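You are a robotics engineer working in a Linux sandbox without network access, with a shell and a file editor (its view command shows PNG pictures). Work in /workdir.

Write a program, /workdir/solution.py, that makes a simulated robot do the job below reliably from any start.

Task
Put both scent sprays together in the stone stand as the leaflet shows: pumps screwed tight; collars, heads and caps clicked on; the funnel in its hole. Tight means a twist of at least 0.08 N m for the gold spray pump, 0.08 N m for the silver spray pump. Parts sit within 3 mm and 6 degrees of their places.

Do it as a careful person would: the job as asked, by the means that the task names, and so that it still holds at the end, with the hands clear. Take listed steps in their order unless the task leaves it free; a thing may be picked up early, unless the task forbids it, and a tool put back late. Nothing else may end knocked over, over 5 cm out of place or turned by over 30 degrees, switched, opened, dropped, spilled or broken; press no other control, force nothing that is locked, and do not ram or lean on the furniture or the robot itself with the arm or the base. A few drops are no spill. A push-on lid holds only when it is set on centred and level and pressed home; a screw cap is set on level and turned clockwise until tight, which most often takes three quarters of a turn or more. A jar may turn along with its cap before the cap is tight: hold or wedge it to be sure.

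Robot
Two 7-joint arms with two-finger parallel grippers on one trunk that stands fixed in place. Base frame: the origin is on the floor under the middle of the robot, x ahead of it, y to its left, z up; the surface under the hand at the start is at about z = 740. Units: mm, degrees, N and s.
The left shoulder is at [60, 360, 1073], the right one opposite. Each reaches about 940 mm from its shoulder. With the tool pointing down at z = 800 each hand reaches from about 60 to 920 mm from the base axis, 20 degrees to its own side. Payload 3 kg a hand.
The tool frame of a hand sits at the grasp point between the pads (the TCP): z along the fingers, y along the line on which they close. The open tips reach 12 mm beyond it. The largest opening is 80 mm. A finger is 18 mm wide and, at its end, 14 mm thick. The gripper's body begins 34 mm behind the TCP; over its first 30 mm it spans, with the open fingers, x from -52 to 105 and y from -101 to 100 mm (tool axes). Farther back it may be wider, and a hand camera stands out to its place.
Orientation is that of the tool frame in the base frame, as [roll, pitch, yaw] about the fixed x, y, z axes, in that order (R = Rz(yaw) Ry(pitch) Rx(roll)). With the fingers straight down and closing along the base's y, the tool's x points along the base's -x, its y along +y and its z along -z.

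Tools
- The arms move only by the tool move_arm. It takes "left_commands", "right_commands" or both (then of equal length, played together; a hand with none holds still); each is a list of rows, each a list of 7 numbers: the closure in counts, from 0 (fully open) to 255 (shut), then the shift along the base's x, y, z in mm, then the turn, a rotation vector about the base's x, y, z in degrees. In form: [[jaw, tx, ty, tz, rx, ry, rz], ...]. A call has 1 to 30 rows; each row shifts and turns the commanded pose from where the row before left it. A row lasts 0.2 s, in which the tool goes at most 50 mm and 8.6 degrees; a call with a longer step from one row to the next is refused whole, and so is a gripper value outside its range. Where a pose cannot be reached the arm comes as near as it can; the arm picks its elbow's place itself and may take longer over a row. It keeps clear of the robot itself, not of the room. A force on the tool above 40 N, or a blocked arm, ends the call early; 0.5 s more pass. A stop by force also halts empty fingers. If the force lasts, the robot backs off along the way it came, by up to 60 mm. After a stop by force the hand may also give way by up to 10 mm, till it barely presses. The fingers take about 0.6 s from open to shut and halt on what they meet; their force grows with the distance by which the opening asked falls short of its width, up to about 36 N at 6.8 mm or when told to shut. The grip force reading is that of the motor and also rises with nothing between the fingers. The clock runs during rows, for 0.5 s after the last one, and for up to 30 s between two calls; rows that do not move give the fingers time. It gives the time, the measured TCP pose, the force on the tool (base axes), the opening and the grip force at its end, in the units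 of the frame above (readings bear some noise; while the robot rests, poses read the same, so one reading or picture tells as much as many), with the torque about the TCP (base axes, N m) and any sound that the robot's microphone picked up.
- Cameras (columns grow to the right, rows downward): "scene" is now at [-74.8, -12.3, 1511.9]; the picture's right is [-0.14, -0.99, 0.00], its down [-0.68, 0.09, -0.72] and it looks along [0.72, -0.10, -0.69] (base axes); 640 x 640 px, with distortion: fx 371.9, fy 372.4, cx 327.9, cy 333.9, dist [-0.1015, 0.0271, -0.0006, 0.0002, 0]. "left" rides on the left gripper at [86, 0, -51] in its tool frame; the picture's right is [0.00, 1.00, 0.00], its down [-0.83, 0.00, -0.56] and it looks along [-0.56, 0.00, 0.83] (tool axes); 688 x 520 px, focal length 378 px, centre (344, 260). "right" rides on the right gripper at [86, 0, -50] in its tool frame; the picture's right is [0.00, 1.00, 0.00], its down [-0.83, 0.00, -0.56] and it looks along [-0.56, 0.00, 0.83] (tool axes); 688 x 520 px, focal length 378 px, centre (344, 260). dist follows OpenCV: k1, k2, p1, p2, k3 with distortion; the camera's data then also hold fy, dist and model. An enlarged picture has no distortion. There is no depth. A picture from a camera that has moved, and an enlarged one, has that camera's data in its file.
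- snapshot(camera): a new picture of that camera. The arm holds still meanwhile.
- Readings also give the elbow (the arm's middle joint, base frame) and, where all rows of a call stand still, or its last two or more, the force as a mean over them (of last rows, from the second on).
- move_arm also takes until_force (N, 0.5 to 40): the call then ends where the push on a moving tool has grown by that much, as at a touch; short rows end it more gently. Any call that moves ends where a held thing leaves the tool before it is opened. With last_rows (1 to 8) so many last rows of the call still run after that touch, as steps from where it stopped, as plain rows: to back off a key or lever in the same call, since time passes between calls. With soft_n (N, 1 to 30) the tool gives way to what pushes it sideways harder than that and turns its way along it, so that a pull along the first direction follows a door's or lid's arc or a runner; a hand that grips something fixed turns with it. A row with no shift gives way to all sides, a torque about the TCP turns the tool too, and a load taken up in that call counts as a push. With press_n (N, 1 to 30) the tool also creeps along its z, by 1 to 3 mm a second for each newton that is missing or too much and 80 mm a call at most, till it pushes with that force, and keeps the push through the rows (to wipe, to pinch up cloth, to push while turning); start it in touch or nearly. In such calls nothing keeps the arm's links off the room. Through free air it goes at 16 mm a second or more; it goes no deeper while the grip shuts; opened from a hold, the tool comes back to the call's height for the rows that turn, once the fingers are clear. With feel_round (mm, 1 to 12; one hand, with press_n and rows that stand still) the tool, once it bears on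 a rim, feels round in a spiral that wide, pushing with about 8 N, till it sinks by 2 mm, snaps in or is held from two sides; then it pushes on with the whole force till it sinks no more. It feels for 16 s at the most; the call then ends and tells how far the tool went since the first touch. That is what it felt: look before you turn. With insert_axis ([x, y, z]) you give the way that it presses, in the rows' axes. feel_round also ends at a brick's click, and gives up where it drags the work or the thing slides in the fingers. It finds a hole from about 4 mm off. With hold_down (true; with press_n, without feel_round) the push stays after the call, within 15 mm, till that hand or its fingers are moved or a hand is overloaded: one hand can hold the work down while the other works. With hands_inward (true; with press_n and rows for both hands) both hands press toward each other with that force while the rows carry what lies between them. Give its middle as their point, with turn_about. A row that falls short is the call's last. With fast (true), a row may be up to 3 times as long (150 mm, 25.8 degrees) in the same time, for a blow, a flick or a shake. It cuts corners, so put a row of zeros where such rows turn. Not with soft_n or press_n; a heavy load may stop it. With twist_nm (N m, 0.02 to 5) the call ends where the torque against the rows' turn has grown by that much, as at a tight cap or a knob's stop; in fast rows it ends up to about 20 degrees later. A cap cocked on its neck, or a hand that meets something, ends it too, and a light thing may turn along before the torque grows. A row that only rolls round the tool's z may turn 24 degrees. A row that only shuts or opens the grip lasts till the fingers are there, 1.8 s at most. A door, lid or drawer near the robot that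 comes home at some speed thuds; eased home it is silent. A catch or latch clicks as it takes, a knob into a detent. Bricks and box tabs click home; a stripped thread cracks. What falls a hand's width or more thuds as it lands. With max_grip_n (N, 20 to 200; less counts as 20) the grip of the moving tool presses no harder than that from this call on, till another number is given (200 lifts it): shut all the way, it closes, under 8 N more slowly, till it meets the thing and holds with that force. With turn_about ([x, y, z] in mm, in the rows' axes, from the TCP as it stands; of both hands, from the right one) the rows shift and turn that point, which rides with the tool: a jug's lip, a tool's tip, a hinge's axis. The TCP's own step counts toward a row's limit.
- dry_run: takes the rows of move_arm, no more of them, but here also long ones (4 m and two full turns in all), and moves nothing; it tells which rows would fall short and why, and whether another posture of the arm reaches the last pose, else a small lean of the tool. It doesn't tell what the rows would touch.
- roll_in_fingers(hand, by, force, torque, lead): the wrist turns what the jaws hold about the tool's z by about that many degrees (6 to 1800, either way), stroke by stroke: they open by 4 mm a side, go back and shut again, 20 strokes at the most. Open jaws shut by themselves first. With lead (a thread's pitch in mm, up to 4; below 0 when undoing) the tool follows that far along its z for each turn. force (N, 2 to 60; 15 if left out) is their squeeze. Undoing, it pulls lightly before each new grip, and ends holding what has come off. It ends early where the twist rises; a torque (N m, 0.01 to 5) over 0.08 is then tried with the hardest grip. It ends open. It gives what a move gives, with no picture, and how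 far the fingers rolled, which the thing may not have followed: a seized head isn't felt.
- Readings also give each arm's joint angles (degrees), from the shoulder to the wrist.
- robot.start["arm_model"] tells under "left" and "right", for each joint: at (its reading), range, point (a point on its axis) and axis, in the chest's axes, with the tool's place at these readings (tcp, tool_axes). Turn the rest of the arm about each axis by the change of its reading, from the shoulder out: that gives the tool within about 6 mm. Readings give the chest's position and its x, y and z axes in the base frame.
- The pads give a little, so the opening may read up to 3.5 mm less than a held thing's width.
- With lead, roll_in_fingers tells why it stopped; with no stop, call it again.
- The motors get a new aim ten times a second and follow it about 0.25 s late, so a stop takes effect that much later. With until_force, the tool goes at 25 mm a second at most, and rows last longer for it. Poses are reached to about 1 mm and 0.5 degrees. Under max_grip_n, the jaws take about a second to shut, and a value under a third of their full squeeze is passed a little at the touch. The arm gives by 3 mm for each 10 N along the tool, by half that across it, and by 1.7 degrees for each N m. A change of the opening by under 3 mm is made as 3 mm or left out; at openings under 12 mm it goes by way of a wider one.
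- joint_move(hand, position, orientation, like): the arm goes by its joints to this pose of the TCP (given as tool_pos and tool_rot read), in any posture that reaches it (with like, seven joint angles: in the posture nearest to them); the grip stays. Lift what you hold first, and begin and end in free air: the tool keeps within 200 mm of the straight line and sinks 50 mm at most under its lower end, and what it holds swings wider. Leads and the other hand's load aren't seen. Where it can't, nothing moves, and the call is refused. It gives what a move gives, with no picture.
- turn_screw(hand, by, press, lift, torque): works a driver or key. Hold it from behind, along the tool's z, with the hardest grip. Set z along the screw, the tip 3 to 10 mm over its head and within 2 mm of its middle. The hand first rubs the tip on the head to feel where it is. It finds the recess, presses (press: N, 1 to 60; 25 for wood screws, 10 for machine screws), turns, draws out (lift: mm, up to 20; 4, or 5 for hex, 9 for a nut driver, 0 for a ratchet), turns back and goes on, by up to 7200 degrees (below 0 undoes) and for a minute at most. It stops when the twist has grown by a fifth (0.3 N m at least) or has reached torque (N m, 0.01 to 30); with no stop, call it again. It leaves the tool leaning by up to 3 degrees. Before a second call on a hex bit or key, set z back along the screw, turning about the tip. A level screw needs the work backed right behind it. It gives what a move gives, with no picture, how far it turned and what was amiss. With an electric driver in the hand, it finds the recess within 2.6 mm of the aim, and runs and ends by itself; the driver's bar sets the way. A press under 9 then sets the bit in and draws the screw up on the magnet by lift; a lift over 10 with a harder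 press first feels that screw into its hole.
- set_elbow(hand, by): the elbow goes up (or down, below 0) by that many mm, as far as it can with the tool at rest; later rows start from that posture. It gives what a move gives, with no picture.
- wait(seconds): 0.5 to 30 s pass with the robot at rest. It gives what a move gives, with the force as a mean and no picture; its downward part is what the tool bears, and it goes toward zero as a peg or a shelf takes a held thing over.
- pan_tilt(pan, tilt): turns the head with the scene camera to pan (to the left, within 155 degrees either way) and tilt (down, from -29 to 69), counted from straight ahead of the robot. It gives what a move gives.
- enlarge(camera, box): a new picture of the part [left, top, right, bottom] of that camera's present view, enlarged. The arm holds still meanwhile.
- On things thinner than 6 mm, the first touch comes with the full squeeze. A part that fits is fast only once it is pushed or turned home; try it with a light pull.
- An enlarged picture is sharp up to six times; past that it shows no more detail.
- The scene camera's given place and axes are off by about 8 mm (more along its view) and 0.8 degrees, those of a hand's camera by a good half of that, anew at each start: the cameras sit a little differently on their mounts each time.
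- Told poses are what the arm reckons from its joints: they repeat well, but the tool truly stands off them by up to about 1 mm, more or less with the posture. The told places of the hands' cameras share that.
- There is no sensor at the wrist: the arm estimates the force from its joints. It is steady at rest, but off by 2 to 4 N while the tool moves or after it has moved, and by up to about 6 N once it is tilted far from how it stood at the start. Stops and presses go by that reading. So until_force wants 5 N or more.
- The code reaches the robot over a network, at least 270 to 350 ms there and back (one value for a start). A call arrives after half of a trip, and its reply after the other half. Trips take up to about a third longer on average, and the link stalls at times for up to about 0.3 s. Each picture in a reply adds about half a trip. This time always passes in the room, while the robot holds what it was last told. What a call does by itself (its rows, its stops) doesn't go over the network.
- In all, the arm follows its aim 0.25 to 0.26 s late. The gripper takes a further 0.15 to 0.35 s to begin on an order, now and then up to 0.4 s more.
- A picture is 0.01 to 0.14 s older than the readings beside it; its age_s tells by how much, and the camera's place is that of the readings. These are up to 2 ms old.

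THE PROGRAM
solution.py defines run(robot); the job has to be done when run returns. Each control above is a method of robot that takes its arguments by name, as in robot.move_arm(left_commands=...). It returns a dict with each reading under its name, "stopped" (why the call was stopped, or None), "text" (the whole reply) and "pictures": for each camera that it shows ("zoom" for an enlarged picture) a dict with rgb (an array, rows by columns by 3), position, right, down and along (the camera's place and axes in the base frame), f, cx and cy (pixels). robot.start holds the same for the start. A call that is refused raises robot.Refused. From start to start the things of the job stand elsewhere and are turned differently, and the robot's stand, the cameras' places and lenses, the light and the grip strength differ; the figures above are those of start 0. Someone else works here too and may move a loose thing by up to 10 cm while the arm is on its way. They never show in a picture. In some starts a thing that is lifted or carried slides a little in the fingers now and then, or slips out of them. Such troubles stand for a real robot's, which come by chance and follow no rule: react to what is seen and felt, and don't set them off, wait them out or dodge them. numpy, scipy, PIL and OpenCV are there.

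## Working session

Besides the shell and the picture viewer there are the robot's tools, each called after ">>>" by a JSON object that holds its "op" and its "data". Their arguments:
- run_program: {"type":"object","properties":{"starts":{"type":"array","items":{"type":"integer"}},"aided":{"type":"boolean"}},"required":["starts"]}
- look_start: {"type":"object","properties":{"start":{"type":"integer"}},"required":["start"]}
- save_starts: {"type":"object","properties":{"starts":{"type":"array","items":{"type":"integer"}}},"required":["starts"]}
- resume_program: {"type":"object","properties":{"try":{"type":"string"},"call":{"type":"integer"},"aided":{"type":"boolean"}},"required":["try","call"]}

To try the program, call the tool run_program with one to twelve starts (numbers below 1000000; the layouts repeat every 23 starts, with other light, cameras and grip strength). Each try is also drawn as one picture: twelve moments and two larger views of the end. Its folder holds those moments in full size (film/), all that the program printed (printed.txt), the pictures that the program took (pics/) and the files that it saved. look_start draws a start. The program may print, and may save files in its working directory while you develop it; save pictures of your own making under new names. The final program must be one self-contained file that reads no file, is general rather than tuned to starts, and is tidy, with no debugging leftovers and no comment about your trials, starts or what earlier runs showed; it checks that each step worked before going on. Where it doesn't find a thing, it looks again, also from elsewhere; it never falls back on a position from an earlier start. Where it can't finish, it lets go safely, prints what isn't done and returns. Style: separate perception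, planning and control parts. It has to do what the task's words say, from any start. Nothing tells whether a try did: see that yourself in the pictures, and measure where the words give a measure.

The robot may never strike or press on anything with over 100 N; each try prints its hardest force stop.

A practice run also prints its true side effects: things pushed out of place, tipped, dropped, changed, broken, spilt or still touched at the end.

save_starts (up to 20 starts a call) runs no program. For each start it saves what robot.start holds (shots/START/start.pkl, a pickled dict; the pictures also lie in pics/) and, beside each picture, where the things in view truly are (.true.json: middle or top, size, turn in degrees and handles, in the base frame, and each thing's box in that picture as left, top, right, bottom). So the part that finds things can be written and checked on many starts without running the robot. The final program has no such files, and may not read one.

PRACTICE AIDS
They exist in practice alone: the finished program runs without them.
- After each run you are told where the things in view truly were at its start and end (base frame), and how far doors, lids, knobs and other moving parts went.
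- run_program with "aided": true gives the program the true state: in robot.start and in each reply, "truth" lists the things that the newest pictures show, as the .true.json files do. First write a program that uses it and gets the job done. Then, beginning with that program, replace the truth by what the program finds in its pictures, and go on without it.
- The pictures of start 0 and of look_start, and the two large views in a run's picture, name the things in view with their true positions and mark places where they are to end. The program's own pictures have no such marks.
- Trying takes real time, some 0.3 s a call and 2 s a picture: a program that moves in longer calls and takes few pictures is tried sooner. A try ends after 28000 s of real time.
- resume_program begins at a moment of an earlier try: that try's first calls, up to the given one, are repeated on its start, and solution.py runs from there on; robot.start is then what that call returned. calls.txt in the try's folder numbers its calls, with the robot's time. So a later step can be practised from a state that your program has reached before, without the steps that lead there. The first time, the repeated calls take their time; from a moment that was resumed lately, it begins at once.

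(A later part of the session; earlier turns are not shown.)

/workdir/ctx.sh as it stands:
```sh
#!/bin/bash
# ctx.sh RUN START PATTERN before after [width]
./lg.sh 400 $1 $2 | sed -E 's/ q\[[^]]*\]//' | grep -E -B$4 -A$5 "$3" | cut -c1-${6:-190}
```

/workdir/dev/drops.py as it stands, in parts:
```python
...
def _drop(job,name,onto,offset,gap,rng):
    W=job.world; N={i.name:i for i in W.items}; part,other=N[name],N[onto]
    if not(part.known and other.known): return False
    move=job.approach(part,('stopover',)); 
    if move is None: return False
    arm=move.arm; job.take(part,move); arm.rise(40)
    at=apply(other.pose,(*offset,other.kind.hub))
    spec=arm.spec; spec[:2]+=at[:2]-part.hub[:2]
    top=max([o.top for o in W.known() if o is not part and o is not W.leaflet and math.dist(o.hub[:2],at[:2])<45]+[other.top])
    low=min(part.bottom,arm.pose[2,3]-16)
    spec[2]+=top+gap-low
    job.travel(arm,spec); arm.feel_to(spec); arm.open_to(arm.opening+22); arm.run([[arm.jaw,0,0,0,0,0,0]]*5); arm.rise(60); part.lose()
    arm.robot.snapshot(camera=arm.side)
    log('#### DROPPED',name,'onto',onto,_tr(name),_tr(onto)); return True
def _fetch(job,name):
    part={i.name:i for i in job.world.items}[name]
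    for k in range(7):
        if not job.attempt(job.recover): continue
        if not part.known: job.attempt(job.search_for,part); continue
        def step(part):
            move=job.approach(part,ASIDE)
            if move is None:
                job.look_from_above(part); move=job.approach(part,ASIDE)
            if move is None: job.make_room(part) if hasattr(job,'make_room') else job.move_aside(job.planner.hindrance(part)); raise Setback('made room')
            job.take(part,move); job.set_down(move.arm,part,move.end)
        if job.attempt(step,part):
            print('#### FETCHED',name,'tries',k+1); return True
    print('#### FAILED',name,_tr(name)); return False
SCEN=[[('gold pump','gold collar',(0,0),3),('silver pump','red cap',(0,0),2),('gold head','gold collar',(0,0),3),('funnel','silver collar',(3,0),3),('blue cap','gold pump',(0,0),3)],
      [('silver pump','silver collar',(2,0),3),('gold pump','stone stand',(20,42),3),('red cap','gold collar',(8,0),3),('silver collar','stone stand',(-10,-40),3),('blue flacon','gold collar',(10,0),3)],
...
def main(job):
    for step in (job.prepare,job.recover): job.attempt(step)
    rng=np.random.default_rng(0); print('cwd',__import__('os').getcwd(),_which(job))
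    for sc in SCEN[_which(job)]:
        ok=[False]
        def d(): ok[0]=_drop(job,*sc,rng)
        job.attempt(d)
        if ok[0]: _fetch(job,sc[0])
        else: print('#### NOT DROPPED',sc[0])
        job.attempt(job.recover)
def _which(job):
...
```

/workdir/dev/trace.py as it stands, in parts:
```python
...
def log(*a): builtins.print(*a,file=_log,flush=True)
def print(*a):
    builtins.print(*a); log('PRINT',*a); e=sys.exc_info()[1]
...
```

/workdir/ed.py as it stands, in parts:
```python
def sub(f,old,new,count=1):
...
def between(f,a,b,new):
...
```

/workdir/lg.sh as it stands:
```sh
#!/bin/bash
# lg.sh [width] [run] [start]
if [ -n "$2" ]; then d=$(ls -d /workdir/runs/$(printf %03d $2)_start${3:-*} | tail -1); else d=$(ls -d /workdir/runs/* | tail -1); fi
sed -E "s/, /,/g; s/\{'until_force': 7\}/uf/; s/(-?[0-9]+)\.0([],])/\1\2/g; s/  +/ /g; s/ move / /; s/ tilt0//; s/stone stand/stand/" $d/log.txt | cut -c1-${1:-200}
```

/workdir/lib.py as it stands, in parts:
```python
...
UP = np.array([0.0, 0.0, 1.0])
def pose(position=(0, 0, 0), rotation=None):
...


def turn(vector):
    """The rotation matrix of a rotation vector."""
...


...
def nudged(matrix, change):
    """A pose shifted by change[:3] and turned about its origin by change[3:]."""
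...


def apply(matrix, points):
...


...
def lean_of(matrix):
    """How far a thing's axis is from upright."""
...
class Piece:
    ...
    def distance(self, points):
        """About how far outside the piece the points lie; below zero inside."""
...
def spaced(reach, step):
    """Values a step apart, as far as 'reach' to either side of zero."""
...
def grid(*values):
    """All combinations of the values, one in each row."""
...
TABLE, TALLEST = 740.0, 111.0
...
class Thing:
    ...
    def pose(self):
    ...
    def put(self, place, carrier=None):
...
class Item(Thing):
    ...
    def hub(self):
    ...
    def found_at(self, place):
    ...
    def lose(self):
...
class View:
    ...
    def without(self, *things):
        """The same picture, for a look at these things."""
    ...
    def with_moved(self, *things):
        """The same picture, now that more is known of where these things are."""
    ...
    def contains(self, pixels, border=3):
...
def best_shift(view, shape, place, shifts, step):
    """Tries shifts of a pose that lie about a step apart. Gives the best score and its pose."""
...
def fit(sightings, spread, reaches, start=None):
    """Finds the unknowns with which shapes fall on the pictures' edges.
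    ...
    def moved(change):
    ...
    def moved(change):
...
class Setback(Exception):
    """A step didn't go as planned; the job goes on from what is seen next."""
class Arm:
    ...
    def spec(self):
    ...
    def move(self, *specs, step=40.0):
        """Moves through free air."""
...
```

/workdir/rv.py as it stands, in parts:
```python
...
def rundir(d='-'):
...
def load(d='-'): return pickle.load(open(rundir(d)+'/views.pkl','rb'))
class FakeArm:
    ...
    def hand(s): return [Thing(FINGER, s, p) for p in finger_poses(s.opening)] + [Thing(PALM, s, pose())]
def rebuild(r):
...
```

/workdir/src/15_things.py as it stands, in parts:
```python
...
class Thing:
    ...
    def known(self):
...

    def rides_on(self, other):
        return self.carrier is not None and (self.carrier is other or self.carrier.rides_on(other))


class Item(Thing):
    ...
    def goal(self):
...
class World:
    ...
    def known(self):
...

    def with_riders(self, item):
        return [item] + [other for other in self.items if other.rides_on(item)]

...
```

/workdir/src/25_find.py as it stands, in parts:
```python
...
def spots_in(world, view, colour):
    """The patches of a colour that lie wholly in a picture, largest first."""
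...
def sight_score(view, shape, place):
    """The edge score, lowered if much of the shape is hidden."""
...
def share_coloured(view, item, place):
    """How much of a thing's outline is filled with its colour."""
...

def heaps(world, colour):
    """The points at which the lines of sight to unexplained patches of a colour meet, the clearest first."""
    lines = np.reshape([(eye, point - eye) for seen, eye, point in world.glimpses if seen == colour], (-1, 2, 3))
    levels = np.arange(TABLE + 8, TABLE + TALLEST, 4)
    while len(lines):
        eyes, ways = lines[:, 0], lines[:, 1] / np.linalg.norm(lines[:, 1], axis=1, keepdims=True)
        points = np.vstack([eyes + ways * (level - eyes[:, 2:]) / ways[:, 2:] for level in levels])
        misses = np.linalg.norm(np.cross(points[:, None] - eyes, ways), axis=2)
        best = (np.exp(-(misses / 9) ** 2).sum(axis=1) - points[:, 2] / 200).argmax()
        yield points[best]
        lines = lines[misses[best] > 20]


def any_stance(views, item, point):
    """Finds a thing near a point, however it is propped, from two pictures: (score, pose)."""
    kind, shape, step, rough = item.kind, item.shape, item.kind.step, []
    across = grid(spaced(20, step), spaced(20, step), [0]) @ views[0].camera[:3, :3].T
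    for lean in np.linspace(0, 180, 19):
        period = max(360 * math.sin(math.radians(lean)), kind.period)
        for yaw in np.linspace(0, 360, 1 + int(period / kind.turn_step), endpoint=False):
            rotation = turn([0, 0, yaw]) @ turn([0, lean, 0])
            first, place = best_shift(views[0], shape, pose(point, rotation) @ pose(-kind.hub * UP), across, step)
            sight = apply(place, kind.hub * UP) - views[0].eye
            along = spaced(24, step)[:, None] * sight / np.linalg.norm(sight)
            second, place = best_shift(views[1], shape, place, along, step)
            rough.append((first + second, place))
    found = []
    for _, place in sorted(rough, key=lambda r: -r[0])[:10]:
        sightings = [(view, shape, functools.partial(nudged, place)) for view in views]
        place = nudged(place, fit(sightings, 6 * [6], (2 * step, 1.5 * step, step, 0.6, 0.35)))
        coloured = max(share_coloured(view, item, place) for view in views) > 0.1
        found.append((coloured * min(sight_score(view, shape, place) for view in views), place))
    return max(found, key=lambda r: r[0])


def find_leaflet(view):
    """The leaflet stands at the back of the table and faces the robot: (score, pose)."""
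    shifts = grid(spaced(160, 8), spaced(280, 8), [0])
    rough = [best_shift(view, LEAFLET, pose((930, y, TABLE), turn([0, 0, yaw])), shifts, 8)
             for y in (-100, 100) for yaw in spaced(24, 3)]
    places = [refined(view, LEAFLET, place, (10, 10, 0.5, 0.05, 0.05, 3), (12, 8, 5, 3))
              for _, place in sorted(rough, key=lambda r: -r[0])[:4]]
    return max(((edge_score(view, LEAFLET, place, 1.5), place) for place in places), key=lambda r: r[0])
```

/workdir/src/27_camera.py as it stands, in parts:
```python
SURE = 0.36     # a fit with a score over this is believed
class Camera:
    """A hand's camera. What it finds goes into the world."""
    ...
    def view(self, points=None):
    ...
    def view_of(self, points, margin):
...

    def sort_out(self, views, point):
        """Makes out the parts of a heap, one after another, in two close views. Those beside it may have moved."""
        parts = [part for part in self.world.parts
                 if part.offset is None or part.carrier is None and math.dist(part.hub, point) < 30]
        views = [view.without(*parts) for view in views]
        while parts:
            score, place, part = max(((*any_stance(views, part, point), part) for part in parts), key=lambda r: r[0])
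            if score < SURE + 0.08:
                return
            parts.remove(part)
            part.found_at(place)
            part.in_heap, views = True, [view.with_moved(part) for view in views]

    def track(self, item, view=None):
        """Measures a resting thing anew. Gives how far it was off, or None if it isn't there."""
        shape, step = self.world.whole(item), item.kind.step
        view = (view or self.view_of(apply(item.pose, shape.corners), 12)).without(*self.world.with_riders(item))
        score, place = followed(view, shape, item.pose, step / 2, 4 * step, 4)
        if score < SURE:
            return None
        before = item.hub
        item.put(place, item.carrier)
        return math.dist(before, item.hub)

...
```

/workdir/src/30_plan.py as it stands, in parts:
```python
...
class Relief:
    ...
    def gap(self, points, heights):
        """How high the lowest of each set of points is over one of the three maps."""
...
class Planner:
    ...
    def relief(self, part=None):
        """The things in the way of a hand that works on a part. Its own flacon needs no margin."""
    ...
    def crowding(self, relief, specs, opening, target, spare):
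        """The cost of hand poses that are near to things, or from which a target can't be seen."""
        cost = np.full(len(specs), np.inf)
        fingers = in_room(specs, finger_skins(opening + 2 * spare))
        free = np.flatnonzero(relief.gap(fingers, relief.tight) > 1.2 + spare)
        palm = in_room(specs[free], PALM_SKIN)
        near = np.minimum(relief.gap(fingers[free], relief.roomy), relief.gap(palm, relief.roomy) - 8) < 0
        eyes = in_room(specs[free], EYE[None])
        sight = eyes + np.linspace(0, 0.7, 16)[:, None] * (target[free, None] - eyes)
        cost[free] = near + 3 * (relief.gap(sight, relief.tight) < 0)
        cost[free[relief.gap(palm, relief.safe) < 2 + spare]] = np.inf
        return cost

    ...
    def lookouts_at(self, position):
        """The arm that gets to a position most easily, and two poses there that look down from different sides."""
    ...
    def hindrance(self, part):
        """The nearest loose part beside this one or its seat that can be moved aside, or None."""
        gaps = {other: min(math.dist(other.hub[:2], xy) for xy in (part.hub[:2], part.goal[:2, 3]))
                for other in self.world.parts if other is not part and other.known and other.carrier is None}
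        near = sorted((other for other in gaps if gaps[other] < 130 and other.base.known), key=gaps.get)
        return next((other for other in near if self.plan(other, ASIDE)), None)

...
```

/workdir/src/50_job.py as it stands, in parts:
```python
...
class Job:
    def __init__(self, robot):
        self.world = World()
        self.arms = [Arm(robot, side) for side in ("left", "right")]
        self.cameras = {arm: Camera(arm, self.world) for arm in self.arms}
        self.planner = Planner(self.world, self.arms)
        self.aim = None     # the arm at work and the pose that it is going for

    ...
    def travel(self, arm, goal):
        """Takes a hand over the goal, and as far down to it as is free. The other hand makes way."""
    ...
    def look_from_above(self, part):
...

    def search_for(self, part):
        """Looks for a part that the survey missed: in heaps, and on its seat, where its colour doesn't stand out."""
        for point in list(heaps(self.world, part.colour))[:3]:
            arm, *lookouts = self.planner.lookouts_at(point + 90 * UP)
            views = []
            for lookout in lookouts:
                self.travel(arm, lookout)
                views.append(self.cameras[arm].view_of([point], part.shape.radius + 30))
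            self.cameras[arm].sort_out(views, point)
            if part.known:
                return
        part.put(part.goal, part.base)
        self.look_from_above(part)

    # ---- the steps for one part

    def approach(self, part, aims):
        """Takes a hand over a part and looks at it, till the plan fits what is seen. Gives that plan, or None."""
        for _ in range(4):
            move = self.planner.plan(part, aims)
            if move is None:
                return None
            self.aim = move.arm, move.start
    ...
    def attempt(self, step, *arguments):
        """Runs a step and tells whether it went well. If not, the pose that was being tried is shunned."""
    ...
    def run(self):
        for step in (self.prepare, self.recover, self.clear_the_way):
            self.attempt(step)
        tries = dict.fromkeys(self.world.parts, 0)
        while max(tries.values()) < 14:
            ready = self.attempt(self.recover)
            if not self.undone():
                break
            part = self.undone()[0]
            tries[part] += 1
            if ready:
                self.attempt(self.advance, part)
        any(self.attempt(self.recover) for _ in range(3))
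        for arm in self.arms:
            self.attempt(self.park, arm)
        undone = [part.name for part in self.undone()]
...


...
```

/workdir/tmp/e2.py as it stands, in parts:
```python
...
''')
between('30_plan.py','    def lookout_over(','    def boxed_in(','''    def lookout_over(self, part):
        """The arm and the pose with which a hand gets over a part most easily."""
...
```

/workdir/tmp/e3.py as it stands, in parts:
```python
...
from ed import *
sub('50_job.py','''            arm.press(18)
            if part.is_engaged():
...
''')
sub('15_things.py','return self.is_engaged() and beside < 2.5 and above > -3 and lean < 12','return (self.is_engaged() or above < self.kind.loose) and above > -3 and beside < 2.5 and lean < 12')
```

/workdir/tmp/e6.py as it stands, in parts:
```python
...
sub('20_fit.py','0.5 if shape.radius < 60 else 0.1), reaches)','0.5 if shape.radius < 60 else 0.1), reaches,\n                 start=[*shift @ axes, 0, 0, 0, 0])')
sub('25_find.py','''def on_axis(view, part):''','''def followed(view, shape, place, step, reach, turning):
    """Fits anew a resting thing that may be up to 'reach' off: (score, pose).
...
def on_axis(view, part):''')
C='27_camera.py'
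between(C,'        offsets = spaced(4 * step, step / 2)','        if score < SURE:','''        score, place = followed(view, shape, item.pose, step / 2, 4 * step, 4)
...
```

View /workdir/tmp/m.png

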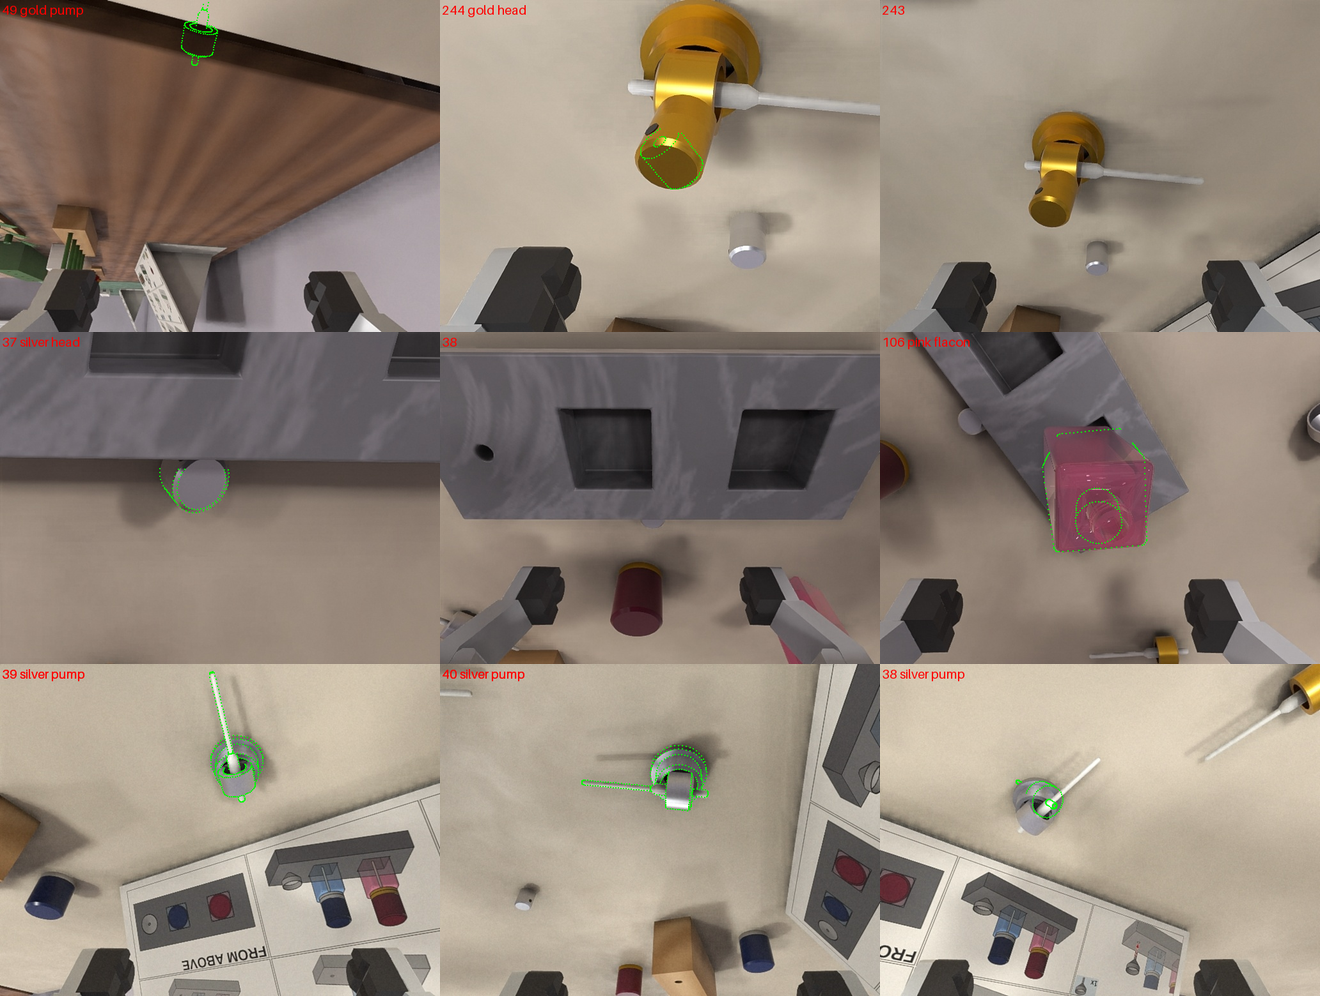

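```bash
cd /workdir && python3 - <<'E'
from ed import sub,between
between('25_find.py','def heaps(world, colour):','def any_stance(','''def meeting_points(lines):
    """The points over the table at which lines of sight (an eye and a point each) meet, the clearest first."""
    lines, found = np.reshape(lines, (-1, 2, 3)), []
    while len(lines) > 1:
        eyes, ways = lines[:, 0], lines[:, 1] - lines[:, 0]
        points = np.vstack([eyes + ways * (TABLE + z - eyes[:, 2:]) / ways[:, 2:] for z in np.arange(8, TALLEST, 4)])
        misses = np.linalg.norm(np.cross(points[:, None] - eyes, ways), axis=2) / np.linalg.norm(ways, axis=1)
        best = (np.exp(-(misses / 12) ** 2).sum(axis=1) - points[:, 2] / 400).argmax()
        found += [points[best]] * int((misses[best] < 24).sum() > 1)
        lines = lines[misses[best] >= 24]
    return found


''')
between('27_camera.py','    def sort_out(self, views, point):','    def track(self','''    def sort_out(self, views, colour, near):
        """Makes out the parts of a heap, one after another, in two close views. Those in it may all have moved."""
        lines = [(view.eye, spot.point) for view in views for spot in spots_in(self.world, view, colour)]
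        point = min(meeting_points(lines) or [near], key=lambda point: math.dist(point, near))
        parts = [part for part in self.world.parts
                 if part.offset is None or part.carrier is None and math.dist(part.hub, point) < 32]
        views = [view.without(*parts) for view in views]
        while parts:
            score, place, part = max(((*any_stance(views, part, point), part) for part in parts), key=lambda r: r[0])
            if score < SURE:
                return
            parts.remove(part)
            part.found_at(place)
            part.in_heap, views = True, [view.with_moved(part) for view in views]

''')
between('50_job.py','    def search_for(self, part):','    # ---- the steps for one part','''    def search_for(self, part):
        """Looks closely, from two sides, at the places where a part may be. The last of them is its seat."""
        points = meeting_points([line for colour, *line in self.world.glimpses if colour == part.colour])
        was_known = part.known
        part.lose()
        if part.last_pose is not None:
            last = apply(part.last_pose, part.kind.hub * UP)
            points = [last] * was_known + sorted(points, key=lambda point: math.dist(point, last))
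        for point in points[:3]:
            arm, *lookouts = self.planner.lookouts_at(point + 90 * UP)
            views = []
            for lookout in lookouts:
                self.travel(arm, lookout)
                views.append(self.cameras[arm].view_of([point], 70))
            self.cameras[arm].sort_out(views, part.colour, point)
            if part.known:
                return
        part.put(part.goal, part.base)
        self.look_from_above(part)

''')
sub('50_job.py','''        if not part.known:
            return self.search_for(part)
''','''        if not part.known or part.carrier is None and self.setbacks[part] >= 2:
            self.setbacks[part] = 0
            return self.search_for(part)
''')
sub('50_job.py','''        self.aim = None     # the arm''','''        self.setbacks = dict.fromkeys(self.world.parts, 0)      # since each part was last searched for
        self.aim = None     # the arm''')
sub('50_job.py','''            if ready:
                self.attempt(self.advance, part)
''','''            if ready and not self.attempt(self.advance, part):
                self.setbacks[part] += 1
''')
sub('30_plan.py','''        sight = eyes + np.linspace(0, 0.7, 16)[:, None] * (target[free, None] - eyes)
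        cost[free] = near + 3 * (relief.gap(sight, relief.tight) < 0)
''','''        sight = eyes + np.linspace(0, 0.9, 21)[:, None] * (target[free, None] - eyes)
        cost[free] = near + 1.5 * sum(relief.gap(line, relief.tight) < 0 for line in (sight, sight[:, :16]))
''')
sub('dev/drops.py',"        if not part.known: job.attempt(job.search_for,part); continue\n","        if not part.known or fails>=2: fails=0; job.attempt(job.search_for,part); continue\n")
sub('dev/drops.py',"    for k in range(7):\n","    fails=0\n    for k in range(9):\n")
sub('dev/drops.py',"'tries',k+1); return True\n","'tries',k+1); return True\n        fails+=1\n")
sub('dev/drops.py',"    rng=np.random.default_rng(0); print('cwd',__import__('os').getcwd(),_which(job))\n","    rng=0\n")
sub('dev/drops.py',"    move=job.approach(part,('stopover',)); \n","""    job.planner.shunned={a:[] for a in job.arms}
    _so=Planner.stopovers; at=apply(other.pose,(*offset,other.kind.hub))
    def near(s,p):
        rows=_so(s,p); rows=rows[np.abs(np.abs(rows[:,4])-lean_of(p.pose))<12]; rows[:,:2]+=at[:2]-np.array([apply(pose(r[:3],turn([0,0,r[3]])@turn([0,r[4],0])),p.kind.hub*UP)[:2] for r in rows]); rows[:,2]+=other.top-TABLE+25; return rows
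    Planner.stopovers=near
    try: move=job.approach(part,('stopover',))
    finally: Planner.stopovers=_so
""")
sub('dev/drops.py',"    spec=arm.spec; spec[:2]+=at[:2]-part.hub[:2]\n","    job.travel(arm,move.end); spec=arm.spec; spec[:2]+=at[:2]-part.hub[:2]\n")
E
python3 build.py trace.py drops.py && OMP_NUM_THREADS=1 python3 -c "import lib" && echo ok; awk 'length > 120 {print FILENAME": "FNR": "length}' src/*.py
export OMP_NUM_THREADS=1; python3 - <<'E'
from rv import *
V=load('34:3')
W=None; lines=[]
for k in range(len(V)):
    r=V[k]
    if r['f']<400 and 'gold pump' not in r['world'] and 14<k<48:
        W,by,arm,v=rebuild(r); sp=spots_in(W,v,'gold'); print(k,[(s.point[:2].round().tolist(),round(s.area)) for s in sp][:5]); lines+=[(v.eye,s.point) for s in sp]
print(np.round(meeting_points(lines)))
E
```

```text
ok
19 [([580.0, -120.0], 420)]
23 [([659.0, -608.0], 267), ([975.0, -608.0], 171), ([702.0, -608.0], 53), ([1019.0, -609.0], 37)]
26 []
27 []
28 []
29 []
30 []
31 [([917.0, -622.0], 324), ([840.0, -624.0], 70), ([856.0, -618.0], 58)]
36 []
37 []
38 [([694.0, 30.0], 63)]
39 [([862.0, -626.0], 203), ([806.0, -623.0], 123)]
42 [([807.0, -626.0], 332), ([884.0, -629.0], 101), ([848.0, -631.0], 67), ([834.0, -619.0], 48), ([928.0, -631.0], 39)]
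45 [([821.0, -629.0], 326), ([758.0, -620.0], 84), ([776.0, -619.0], 48), ([919.0, -629.0], 36)]
47 []
[[ 842. -626.  748.]
 [ 922. -631.  748.]
 [ 809. -628.  748.]]
```

```bash
cd /workdir && python3 - <<'E'
from ed import sub,between
between('25_find.py','def meeting_points(lines):','def any_stance(','''def meeting_points(lines, fewest):
    """The points over the table at which some lines of sight (an eye and a point each) meet, the clearest first."""
    lines, found = np.reshape(lines, (-1, 2, 3)), []
    while len(lines):
        eyes, ways = lines[:, 0], lines[:, 1] - lines[:, 0]
        points = np.vstack([eyes + ways * (TABLE + z - eyes[:, 2:]) / ways[:, 2:] for z in np.arange(8, TALLEST, 4)])
        misses = np.linalg.norm(np.cross(points[:, None] - eyes, ways), axis=2) / np.linalg.norm(ways, axis=1)
        best = (np.exp(-(misses / 12) ** 2).sum(axis=1) - np.abs(points[:, 2] - TABLE - 20) / 400).argmax()
        meeting = misses[best] < 24
        found += [points[best]] * int(meeting.sum() >= fewest)
        lines = lines[~meeting]
    return found


''')
between('27_camera.py','''        lines = [(view.eye, spot.point) for view in views''','''        while parts:
''','''        heap = [part for part in self.world.loose() if math.dist(part.hub, near) < 40]
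        views = [view.without(*heap) for view in views]
        lines = [(view.eye, spot.point) for view in views for spot in spots_in(self.world, view, colour)]
        points = [point for point in meeting_points(lines, 2) if math.dist(point, near) < 60]
        point = min(points or [near], key=lambda point: math.dist(point, near))
        parts = heap + [part for part in self.world.parts if part.offset is None]
''')
sub('27_camera.py','''any_stance(views, part, point), part) for part in parts), key=lambda r: r[0])
''','''any_stance(views, part, point), part) for part in parts), key=lambda r: r[0])
''')
sub('15_things.py','''    def with_riders(self, item):''','''    def loose(self):
        return [part for part in self.parts if part.known and part.carrier is None]

    def with_riders(self, item):''')
sub('30_plan.py','''                for other in self.world.parts if other is not part and other.known and other.carrier is None}''','''                for other in self.world.loose() if other is not part}''')
sub('25_find.py','''def any_stance(''','''def hiding_places(world, part):
    """Where to look for a part: at unexplained patches of its colour and at other parts, near where it last was."""
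    points = meeting_points([line for colour, *line in world.glimpses if colour == part.colour], 1)
    points += [other.hub for other in world.loose()]
    last = part.pose if part.known else part.last_pose
    if last is not None:
        points.sort(key=lambda point: math.dist(point, apply(last, part.kind.hub * UP)))
    return [point for k, point in enumerate(points) if all(math.dist(point, other) > 30 for other in points[:k])]


def any_stance(''')
between('50_job.py','''        points = meeting_points([line for''','''            arm, *lookouts =''','''        places = hiding_places(self.world, part)[:4]
        part.lose()
        for point in places:
''')
E
python3 build.py trace.py drops.py && OMP_NUM_THREADS=1 python3 -c "import lib" && echo ok; awk 'length > 120 {print FILENAME": "FNR": "length}' src/*.py
```

```text
ok
```

>>> {"op": "run_program", "data": {"starts": [3,4,5,6], "aided": true}}

```text
start 3: the program ran to its end; ended at 1715 s after 1133 calls; force stops 0; side effects: none; picture: runs/035_start3/film.png
truly, at the start (base frame, mm): stone stand middle [520.0, 100.0, 753.0], turned 31.0 degrees; pink flacon middle [591.0, 332.0, 777.0], turned 6.0 degrees; blue flacon middle [730.0, 351.0, 777.0], turned 168.0 degrees; little funnel middle [735.0, -225.0, 800.0], turned -90.0 degrees; gold spray pump middle [597.0, -111.0, 751.0], turned 27.0 degrees; gold collar middle [687.0, 69.0, 747.0], turned -34.0 degrees; gold spray head middle [758.0, 133.0, 748.0], turned -117.0 degrees; red flacon cap middle [666.0, -214.0, 758.0], turned 51.0 degrees; silver spray pump middle [456.0, -86.0, 751.0], turned 21.0 degrees; silver collar middle [494.0, 307.0, 747.0], turned -7.0 degrees; silver spray head middle [737.0, 7.0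, 748.0], turned -38.0 degrees; blue flacon cap middle [670.0, -313.0, 758.0], turned 61.0 degrees; scent spray leaflet middle [939.0, 57.0, 873.0], turned -91.0 degrees
truly, at the end (base frame, mm): stone stand middle [520.0, 100.0, 753.0], turned 31.0 degrees; pink flacon middle [591.0, 332.0, 777.0], turned 6.0 degrees; blue flacon middle [730.0, 351.0, 777.0], turned 168.0 degrees; little funnel middle [735.0, -225.0, 800.0], turned -90.0 degrees; gold spray pump middle [406.0, -213.0, 750.0], turned -74.0 degrees; gold collar middle [687.0, 69.0, 747.0], turned -34.0 degrees; gold spray head middle [686.0, 70.0, 748.0], turned -132.0 degrees; red flacon cap middle [666.0, -214.0, 758.0], turned 51.0 degrees; silver spray pump middle [355.0, 220.0, 750.0], turned 14.0 degrees; silver collar middle [494.0, 307.0, 747.0], turned -7.0 degrees; silver spray head middle [737.0, 7.0, 748.0], turned -38.0 degrees; blue flacon cap middle [501.0, -101.0, 758.0], turned 122.0 degrees
#### FETCHED gold pump tries 2
silver pump: the silver pump isn't where it was
silver pump: the silver pump isn't where it was
#### FETCHED silver pump tries 4
gold head: the fingers shut to 26.4 mm, not on the part
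gold head: the fingers shut to 26.4 mm, not on the part
gold head: the fingers shut to 25.7 mm, not on the part
gold head: the fingers shut to 25.7 mm, not on the part
#### FAILED gold head T[686.0, 70.0] [740.0, 756.0] tilt0
operands could not be broadcast together with shapes (2,) (0,) 
UNEXPECTED <class 'ValueError'>
#### NOT DROPPED funnel
blue cap: it isn't between the fingers
blue cap: it keeps lying otherwise than planned
#### FETCHED blue cap tries 4

start 4: the program ran to its end; ended at 792 s after 502 calls; force stops 0; side effects: none; picture: runs/035_start4/film.png
truly, at the start (base frame, mm): stone stand middle [455.0, 39.0, 753.0], turned 89.0 degrees; pink flacon middle [540.0, 366.0, 777.0], turned -123.0 degrees; blue flacon middle [695.0, 389.0, 777.0], turned 143.0 degrees; little funnel middle [735.0, -275.0, 800.0], turned -90.0 degrees; gold spray pump middle [668.0, 109.0, 751.0], turned -17.0 degrees; gold collar middle [654.0, 255.0, 747.0], turned 70.0 degrees; gold spray head middle [574.0, 116.0, 748.0], turned 54.0 degrees; red flacon cap middle [644.0, -254.0, 758.0], turned 130.0 degrees; silver spray pump middle [712.0, 18.0, 751.0], turned 168.0 degrees; silver collar middle [786.0, 27.0, 747.0], turned 172.0 degrees; silver spray head middle [618.0, -58.0, 748.0], turned 97.0 degrees; blue flacon cap middle [816.0, -204.0, 758.0], turned -38.0 degrees
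truly, at the end (base frame, mm): stone stand middle [455.0, 39.0, 753.0], turned 89.0 degrees; pink flacon middle [540.0, 366.0, 777.0], turned -123.0 degrees; blue flacon middle [563.0, 7.0, 757.0], turned -120.0 degrees; little funnel middle [735.0, -275.0, 800.0], turned -90.0 degrees; gold spray pump middle [370.0, 278.0, 750.0], turned -150.0 degrees; gold collar middle [652.0, 254.0, 747.0], turned 69.0 degrees; gold spray head middle [574.0, 116.0, 748.0], turned 54.0 degrees; red flacon cap middle [662.0, 43.0, 757.0], turned -45.0 degrees; silver spray pump middle [440.0, -195.0, 750.0], turned 105.0 degrees; silver collar middle [380.0, -339.0, 755.0], turned -87.0 degrees; silver spray head middle [618.0, -58.0, 748.0], turned 97.0 degrees; blue flacon cap middle [816.0, -204.0, 758.0], turned -38.0 degrees
silver pump: the fingers shut to 25.2 mm, not on the part
#### FETCHED silver pump tries 4
#### FETCHED gold pump tries 1
#### FETCHED red cap tries 1
#### FETCHED silver collar tries 1
blue flacon: it keeps lying otherwise than planned
blue flacon: the fingers shut to 35.7 mm, not on the part
#### FETCHED blue flacon tries 4

start 5: the program ran to its end; ended at 508 s after 325 calls; force stops 0; side effects: none; picture: runs/035_start5/film.png
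truly, at the start (base frame, mm): stone stand middle [484.0, -87.0, 753.0], turned -90.0 degrees; pink flacon middle [618.0, 23.0, 777.0], turned -126.0 degrees; blue flacon middle [530.0, 248.0, 777.0], turned 102.0 degrees; little funnel middle [735.0, -325.0, 800.0], turned -90.0 degrees; gold spray pump middle [618.0, 172.0, 751.0], turned -151.0 degrees; gold collar middle [714.0, 406.0, 747.0], turned 67.0 degrees; gold spray head middle [673.0, 80.0, 748.0], turned -29.0 degrees; red flacon cap middle [598.0, -99.0, 758.0], turned -99.0 degrees; silver spray pump middle [664.0, -242.0, 751.0], turned 44.0 degrees; silver collar middle [659.0, 288.0, 747.0], turned -77.0 degrees; silver spray head middle [581.0, 103.0, 748.0], turned -49.0 degrees; blue flacon cap middle [530.0, -331.0, 758.0], turned 149.0 degrees
truly, at the end (base frame, mm): stone stand middle [484.0, -87.0, 753.0], turned -90.0 degrees; pink flacon middle [383.0, -297.0, 757.0], turned -136.0 degrees; blue flacon middle [530.0, 248.0, 777.0], turned 102.0 degrees; little funnel middle [735.0, -325.0, 800.0], turned -90.0 degrees; gold spray pump middle [361.0, 41.0, 750.0], turned 0.0 degrees; gold collar middle [385.0, 116.0, 755.0], turned -65.0 degrees; gold spray head middle [674.0, 80.0, 748.0], turned -29.0 degrees; red flacon cap middle [598.0, -99.0, 758.0], turned -99.0 degrees; silver spray pump middle [664.0, -242.0, 751.0], turned 44.0 degrees; silver collar middle [659.0, 288.0, 747.0], turned -77.0 degrees; silver spray head middle [501.0, 118.0, 748.0], turned 71.0 degrees; blue flacon cap middle [530.0, -331.0, 758.0], turned 149.0 degrees
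#### FETCHED gold collar tries 1
silver head: the silver head isn't where it was
#### FETCHED silver head tries 2
gold pump: it keeps lying otherwise than planned
gold pump: the gold pump isn't where it was
#### FETCHED gold pump tries 4
operands could not be broadcast together with shapes (2,) (0,) 
UNEXPECTED <class 'ValueError'>
#### NOT DROPPED funnel
#### FETCHED pink flacon tries 1

start 6: the program ran to its end; ended at 1133 s after 623 calls; force stops 0; side effects: none; picture: runs/035_start6/film.png
truly, at the start (base frame, mm): stone stand middle [658.0, 243.0, 753.0], turned 175.0 degrees; pink flacon middle [803.0, 213.0, 777.0], turned -113.0 degrees; blue flacon middle [856.0, 346.0, 777.0], turned -78.0 degrees; little funnel middle [785.0, -275.0, 800.0], turned -90.0 degrees; gold spray pump middle [732.0, 149.0, 751.0], turned -28.0 degrees; gold collar middle [641.0, 111.0, 747.0], turned -6.0 degrees; gold spray head middle [561.0, 108.0, 748.0], turned 109.0 degrees; red flacon cap middle [654.0, 1.0, 758.0], turned 34.0 degrees; silver spray pump middle [577.0, -213.0, 751.0], turned -118.0 degrees; silver collar middle [750.0, 62.0, 747.0], turned 129.0 degrees; silver spray head middle [650.0, -50.0, 748.0], turned -177.0 degrees; blue flacon cap middle [605.0, -124.0, 758.0], turned 122.0 degrees; scent spray leaflet middle [974.0, -36.0, 873.0], turned -100.0 degrees
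truly, at the end (base frame, mm): stone stand middle [658.0, 243.0, 753.0], turned 175.0 degrees; pink flacon middle [526.0, -13.0, 757.0], turned 59.0 degrees; blue flacon middle [856.0, 346.0, 777.0], turned -78.0 degrees; little funnel middle [785.0, -275.0, 800.0], turned -90.0 degrees; gold spray pump middle [401.0, 75.0, 750.0], turned -177.0 degrees; gold collar middle [481.0, -200.0, 747.0], turned -96.0 degrees; gold spray head middle [580.0, 101.0, 748.0], turned 109.0 degrees; red flacon cap middle [653.0, 1.0, 758.0], turned 34.0 degrees; silver spray pump middle [361.0, -100.0, 750.0], turned 0.0 degrees; silver collar middle [750.0, 62.0, 747.0], turned 129.0 degrees; silver spray head middle [650.0, -50.0, 748.0], turned -177.0 degrees; blue flacon cap middle [420.0, 242.0, 756.0], turned 30.0 degrees
gold pump: the gold pump isn't where it was
gold pump: it isn't on its seat
#### FETCHED gold pump tries 5
#### FETCHED silver pump tries 2
gold head: made room
gold head: made room
#### FETCHED gold head tries 5
operands could not be broadcast together with shapes (2,) (0,) 
UNEXPECTED <class 'ValueError'>
#### NOT DROPPED funnel
#### FETCHED blue cap tries 1
```

```bash
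cd /workdir && grep -A3 Traceback runs/035_start6/log.txt | head -0; grep -B3 "^ValueError" runs/035_start6/log.txt | cut -c1-120 | head -4; ./ctx.sh 35 6 "DROPPED gold pump" 0 700 175 | sed '/FETCHED/q' | grep -E "any |search_for|PRINT|DROPPED|GONE|recog.* 0\.[3-9]" | head -32 | sed -E 's/ hub \[[^]]*\]//; s/ \([0-9.]+s\)//'
```

```text
  File "solution.py", line 2038, in near
    rows=_so(s,p); rows=rows[np.abs(np.abs(rows[:,4])-lean_of(p.pose))<12]; rows[:,:2]+=at[:2]-np.array([apply(pose(r[:3
                                                                                        ~~~~~~^~~~~~~~~~~~~~~~~~~~~~~~~~
ValueError: operands could not be broadcast together with shapes (2,) (0,) 
#### DROPPED gold pump onto gold collar T[658,121] [740,774] tilt81 T[641,111] [740,755]
== search_for gold pump
 any v38 gold collar at [640. 111. 748.] -> 0.57 [641.3,110.9,739.4] lean 0.5 hd 1.2 T[641,111] [740,755]
 any v38 gold pump at [640. 111. 748.] -> 0.56 [688.8,139.5,750.7] lean 80.4 hd -149.6 T[658,121] [740,774] tilt81
 any v38 gold pump at [640. 111. 748.] -> 0.38 [688.5,139.7,751.1] lean 92.2 hd -144.8 T[658,121] [740,774] tilt81
PRINT gold pump: the gold pump isn't where it was
== search_for gold pump
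 any v58 gold collar at [640. 111. 748.] -> 0.58 [641.4,111.4,739.3] lean 1.3 hd -4.0 T[641,111] [740,755]
 any v58 gold pump at [640. 111. 748.] -> 0.57 [689,139.8,750.5] lean 80.7 hd -149.3 T[658,121] [740,774] tilt81
 any v58 gold pump at [640. 111. 748.] -> 0.32 [684,143.6,766.3] lean 110.8 hd -136.7 T[658,121] [740,774] tilt81
 any v60 gold head at [561. 108. 748.] -> 0.76 [562.1,108.3,738.5] lean 1.4 hd 118.9 T[561,108] [740,756]
 any v60 gold pump at [561. 108. 748.] -> 0.25 [603.2,109.6,689.7] lean 39.9 hd -172.8 T[658,121] [740,774] tilt81
 any v60 gold pump at [561. 108. 748.] -> 0.21 [595.2,111,693.8] lean 30.5 hd -175.8 T[658,121] [740,774] tilt81
 any v62 red cap at [669. 9. 748.] -> 0.76 [653.7,1,739.7] lean 0.1 hd -161.0 T[654,1] [740,777]
 any v62 gold pump at [669. 9. 748.] -> 0.00 [662.8,20.6,798.8] lean 169.6 hd 67.3 T[658,121] [740,774] tilt81
 any v62 gold pump at [669. 9. 748.] -> 0.08 [647.8,-46.4,748.8] lean 111.6 hd 85.8 T[658,121] [740,774] tilt81
 any v64 silver collar at [750. 62. 747.] -> 0.65 [749.8,62,740.2] lean 1.3 hd 49.7 T[750,62] [740,755]
 any v64 gold pump at [750. 62. 747.] -> 0.00 [786.3,62.1,710.8] lean 38.3 hd -177.9 T[658,121] [740,774] tilt81
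 any v64 gold pump at [750. 62. 747.] -> 0.00 [778.3,58.3,700.3] lean 33.3 hd 171.9 T[658,121] [740,774] tilt81
PRINT gold pump: it isn't on its seat
 recog v67 ['stand'] a12990 -> 0.73 stone stand [657.4,243.5,739.1] lean 0.0 hd 175.5 T[658,243] [740,766] 
== search_for gold pump
 any v82 pink flacon at [803. 214. 774.] -> 0.70 [802,213,802.7] lean 179.5 hd -24.0 T[803,213] [740,814]
 any v82 gold pump at [803. 214. 774.] -> 0.00 [819.7,266.4,749.3] lean 96.3 hd -112.4 T[658,121] [740,774] tilt81
 any v82 gold pump at [803. 214. 774.] -> 0.00 [808.3,226.8,709.1] lean 19.8 hd -146.6 T[658,121] [740,774] tilt81
 any v84 blue flacon at [856. 347. 774.] -> 0.79 [855.7,346.2,801.3] lean 179.6 hd 11.4 T[856,346] [740,814]
 any v84 gold pump at [856. 347. 774.] -> 0.00 [842.4,325.8,748.4] lean 22.5 hd 53.2 T[658,121] [740,774] tilt81
 any v84 gold pump at [856. 347. 774.] -> 0.00 [830.5,363.1,748.7] lean 31.0 hd -23.9 T[658,121] [740,774] tilt81
 any v86 silver collar at [750. 62. 747.] -> 0.65 [750.2,61.9,739.5] lean 0.6 hd 104.8 T[750,62] [740,755]
 any v86 gold pump at [750. 62. 747.] -> 0.00 [782.9,56.2,701.1] lean 30.8 hd 170.2 T[658,121] [740,774] tilt81
 any v86 gold pump at [750. 62. 747.] -> 0.00 [795.1,97.2,683.5] lean 38.9 hd -138.9 T[658,121] [740,774] tilt81
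 any v88 gold collar at [640. 111. 748.] -> 0.58 [641.4,111.2,739.1] lean 0.8 hd -0.9 T[641,111] [740,755]
```

```bash
cd /workdir && python3 - <<'E'
from ed import sub,between
between('27_camera.py','''        parts = heap + [part for part in self.world.parts if part.offset is None]''','    def track(self','''        parts, made_out = heap + [part for part in self.world.parts if part.offset is None], []
        for score, place, part in sorted(((*any_stance(views, part, point), part) for part in parts),
                                         key=lambda r: -r[0]):
            if score > SURE and not any(other.contains(apply(place, part.kind.hub * UP)) for other in made_out):
                part.found_at(place)
                part.in_heap = True
                made_out.append(part)

''')
sub('27_camera.py','''Makes out the parts of a heap, one after another, in two close views.''','''Makes out the parts of a heap in two close views.''')
sub('15_things.py','''    def rides_on(self, other):''','''    def contains(self, point):
        return any(piece.distance(apply(inverse(self.pose), point)) < 0 for piece in self.shape.pieces)

    def rides_on(self, other):''')
between('25_find.py','def any_stance(','def find_leaflet(','''def any_stance(views, item, point):
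    """Finds a thing near a point, however it is propped, from two pictures: (score, pose)."""
    kind, shape, step, rough = item.kind, item.shape, item.kind.step, []
    steepest = min(max(kind.leans) + 60, 180)
    across = grid(spaced(20, step), spaced(20, step), [0]) @ views[0].camera[:3, :3].T
    for lean in range(0, steepest + 1, 10):
        period = max(360 * math.sin(math.radians(lean)), kind.period)
        for yaw in np.linspace(0, 360, 1 + int(period / kind.turn_step), endpoint=False):
            rotation = turn([0, 0, yaw]) @ turn([0, lean, 0])
            first, place = best_shift(views[0], shape, pose(point, rotation) @ pose(-kind.hub * UP), across, step)
            sight = apply(place, kind.hub * UP) - views[0].eye
            along = spaced(24, step)[:, None] * sight / np.linalg.norm(sight)
            second, place = best_shift(views[1], shape, place, along, step)
            rough.append((first + second, place))
    # Where it is believed to be counts a little more.
    starts = [(1, place) for _, place in sorted(rough, key=lambda r: -r[0])[:10]]
    found = []
    for weight, place in starts + ([(1.2, item.pose)] if item.known else []):
        sightings = [(view, shape, functools.partial(nudged, place)) for view in views]
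        place = nudged(place, fit(sightings, 6 * [6], (2 * step, 1.5 * step, step, 0.6, 0.35)))
        possible = (lean_of(place) <= steepest and apply(place, shape.corners)[:, 2].min() > TABLE - 4
                    and max(share_coloured(view, item, place) for view in views) > 0.1)
        found.append((possible * weight * min(sight_score(view, shape, place) for view in views), place))
    return max(found, key=lambda r: r[0])


''')
sub('25_find.py','''    # Where it is believed to be counts a little more.
    starts = [(1, place) for _, place in sorted(rough, key=lambda r: -r[0])[:10]]
    found = []
    for weight, place in starts + ([(1.2, item.pose)] if item.known else []):
''','''    starts, found = [(1, place) for _, place in sorted(rough, key=lambda r: -r[0])[:10]], []
    if item.known:
        starts.append((1.2, item.pose))     # where it is believed to be counts a little more
    for weight, place in starts:
''')
between('50_job.py','    def search_for(self, part):','    # ---- the steps for one part','''    def search_for(self, part):
        """Looks for a part on its seat, where its colour doesn't stand out, or closely from two sides in heaps."""
        places = hiding_places(self.world, part)[:4]
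        part.lose()
        for point in places:
            arm, *lookouts = self.planner.lookouts_at(point + 90 * UP)
            views = []
            for lookout in lookouts:
                self.travel(arm, lookout)
                views.append(self.cameras[arm].view_of([point], 70))
            self.cameras[arm].sort_out(views, part.colour, point)
            if part.known:
                return
        if part.last_pose is None or math.dist(part.last_pose[:2, 3], part.goal[:2, 3]) > 80:
            raise Setback("it isn't found")
        part.put(part.goal, part.base)
        self.look_from_above(part)

''')
sub('50_job.py','''"""Looks for a part on its seat, where its colour doesn't stand out, or closely from two sides in heaps."""''','''"""Looks for a part in heaps, closely and from two sides, then on its seat, where its colour may not show."""''')
sub('dev/drops.py',"rows=rows[np.abs(np.abs(rows[:,4])-lean_of(p.pose))<12];","rows=rows[np.abs(np.abs(rows[:,4])-(lean_of(p.pose) if p.name!='funnel' else 67))<12];")
sub('dev/drops.py',"('gold head','gold collar',(0,0),3),","('silver collar','silver head',(6,0),3),")
sub('dev/drops.py',"('funnel','silver collar',(3,0),3)","('funnel','rack',(20,24),3)")
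E
python3 build.py trace.py drops.py && OMP_NUM_THREADS=1 python3 -c "import lib" && echo ok; awk 'length > 120 {print FILENAME": "FNR": "length}' src/*.py
export OMP_NUM_THREADS=1; cat > tmp/heap.py <<'E'
# replays sort_out on the saved view pairs of a run
from rv import *
import re,types,time
from multiprocessing import Pool
def job(a):
    run,k,name,pt=a; V=load(run); W,by,arm,v2=rebuild(V[k])
    _,_,arm1,v1=rebuild(V[k-1]); v1.covers={**{t:t.pose for t in arm1.hand()},**{t:t.pose for t in W.known()}}
    Camera.sort_out(types.SimpleNamespace(world=W),[v1,v2],by[name].colour,np.array(pt))
    out=[]
    for p in W.parts:
        if p.in_heap:
            t=V[k]['truth'].get(p.name,{}); c=apply(p.pose,p.shape.corners); mid=(c.min(0)+c.max(0))/2
            out.append(f"{p.name} d{math.dist(mid[:2],t['centre'][:2]):.0f} top{p.top-t['foot_top_z'][1]:.0f} lean{lean_of(p.pose):.0f}/{t['tilt']}")
    return f"{run} v{k} {name}: "+'; '.join(out)
jobs=[]
for run in sys.argv[1:]:
    name=None; seen=set()
    for l in open(rundir(run)+'/log.txt'):
        m=re.match(r'== search_for (.*\w)',l)
        if m: name=m.group(1)
        m=re.match(r' any v(\d+) .* at \[ *([-\d.]+) +([-\d.]+) +([-\d.]+)\]',l)
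        if m and m.group(1) not in seen: seen.add(m.group(1)); jobs.append((run,int(m.group(1)),name,[float(x) for x in m.groups()[1:]]))
for r in Pool(4).imap(job,jobs): print(r,flush=True)
E
cp tmp/heap.py heap_tmp.py; timeout 560 python3 heap_tmp.py 35:3 35:4 35:5 35:6; rm heap_tmp.py
```

```text
ok
35:3 v48 gold pump: gold pump d3 top-5 lean83/82; gold collar d1 top0 lean3/0
35:3 v89 silver pump: 
35:3 v91 silver pump: silver pump d2 top-3 lean90/90; red cap d1 top-0 lean0/0
35:3 v127 gold head: gold collar d1 top-1 lean2/0
35:3 v158 gold head: gold collar d0 top-2 lean1/0
35:3 v191 gold head: gold collar d0 top-1 lean2/0
35:3 v221 gold head: gold collar d1 top-2 lean2/0
35:3 v251 gold head: gold collar d0 top-1 lean2/0
35:3 v352 blue cap: blue cap d1 top-6 lean25/25
35:4 v37 silver pump: silver pump d1 top-3 lean88/88; silver collar d0 top2 lean8/0
35:4 v55 silver pump: silver pump d1 top-6 lean85/86; silver collar d1 top-2 lean1/0
35:4 v123 blue flacon: blue flacon d1 top-1 lean0/0
35:5 v74 gold pump: gold pump d1 top-5 lean88/90
35:6 v38 gold pump: gold pump d1 top-3 lean81/81; gold collar d0 top-0 lean1/0
35:6 v58 gold pump: gold pump d1 top-3 lean81/81; gold collar d1 top-1 lean1/0
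35:6 v60 gold pump: gold head d1 top-1 lean2/0
35:6 v62 gold pump: red cap d0 top-0 lean0/0
35:6 v64 gold pump: silver collar d0 top1 lean1/0
35:6 v82 gold pump: pink flacon d1 top0 lean1/0
35:6 v84 gold pump: blue flacon d0 top-1 lean0/0
35:6 v86 gold pump: silver collar d0 top-0 lean1/0
35:6 v88 gold pump: gold pump d1 top-3 lean81/81; gold collar d1 top-1 lean1/0
35:6 v120 silver pump: silver pump d4 top-4 lean91/90; red cap d1 top-2 lean1/0
35:6 v142 gold head: gold collar d0 top0 lean2/0
35:6 v150 gold head: gold head d0 top1 lean3/0
```

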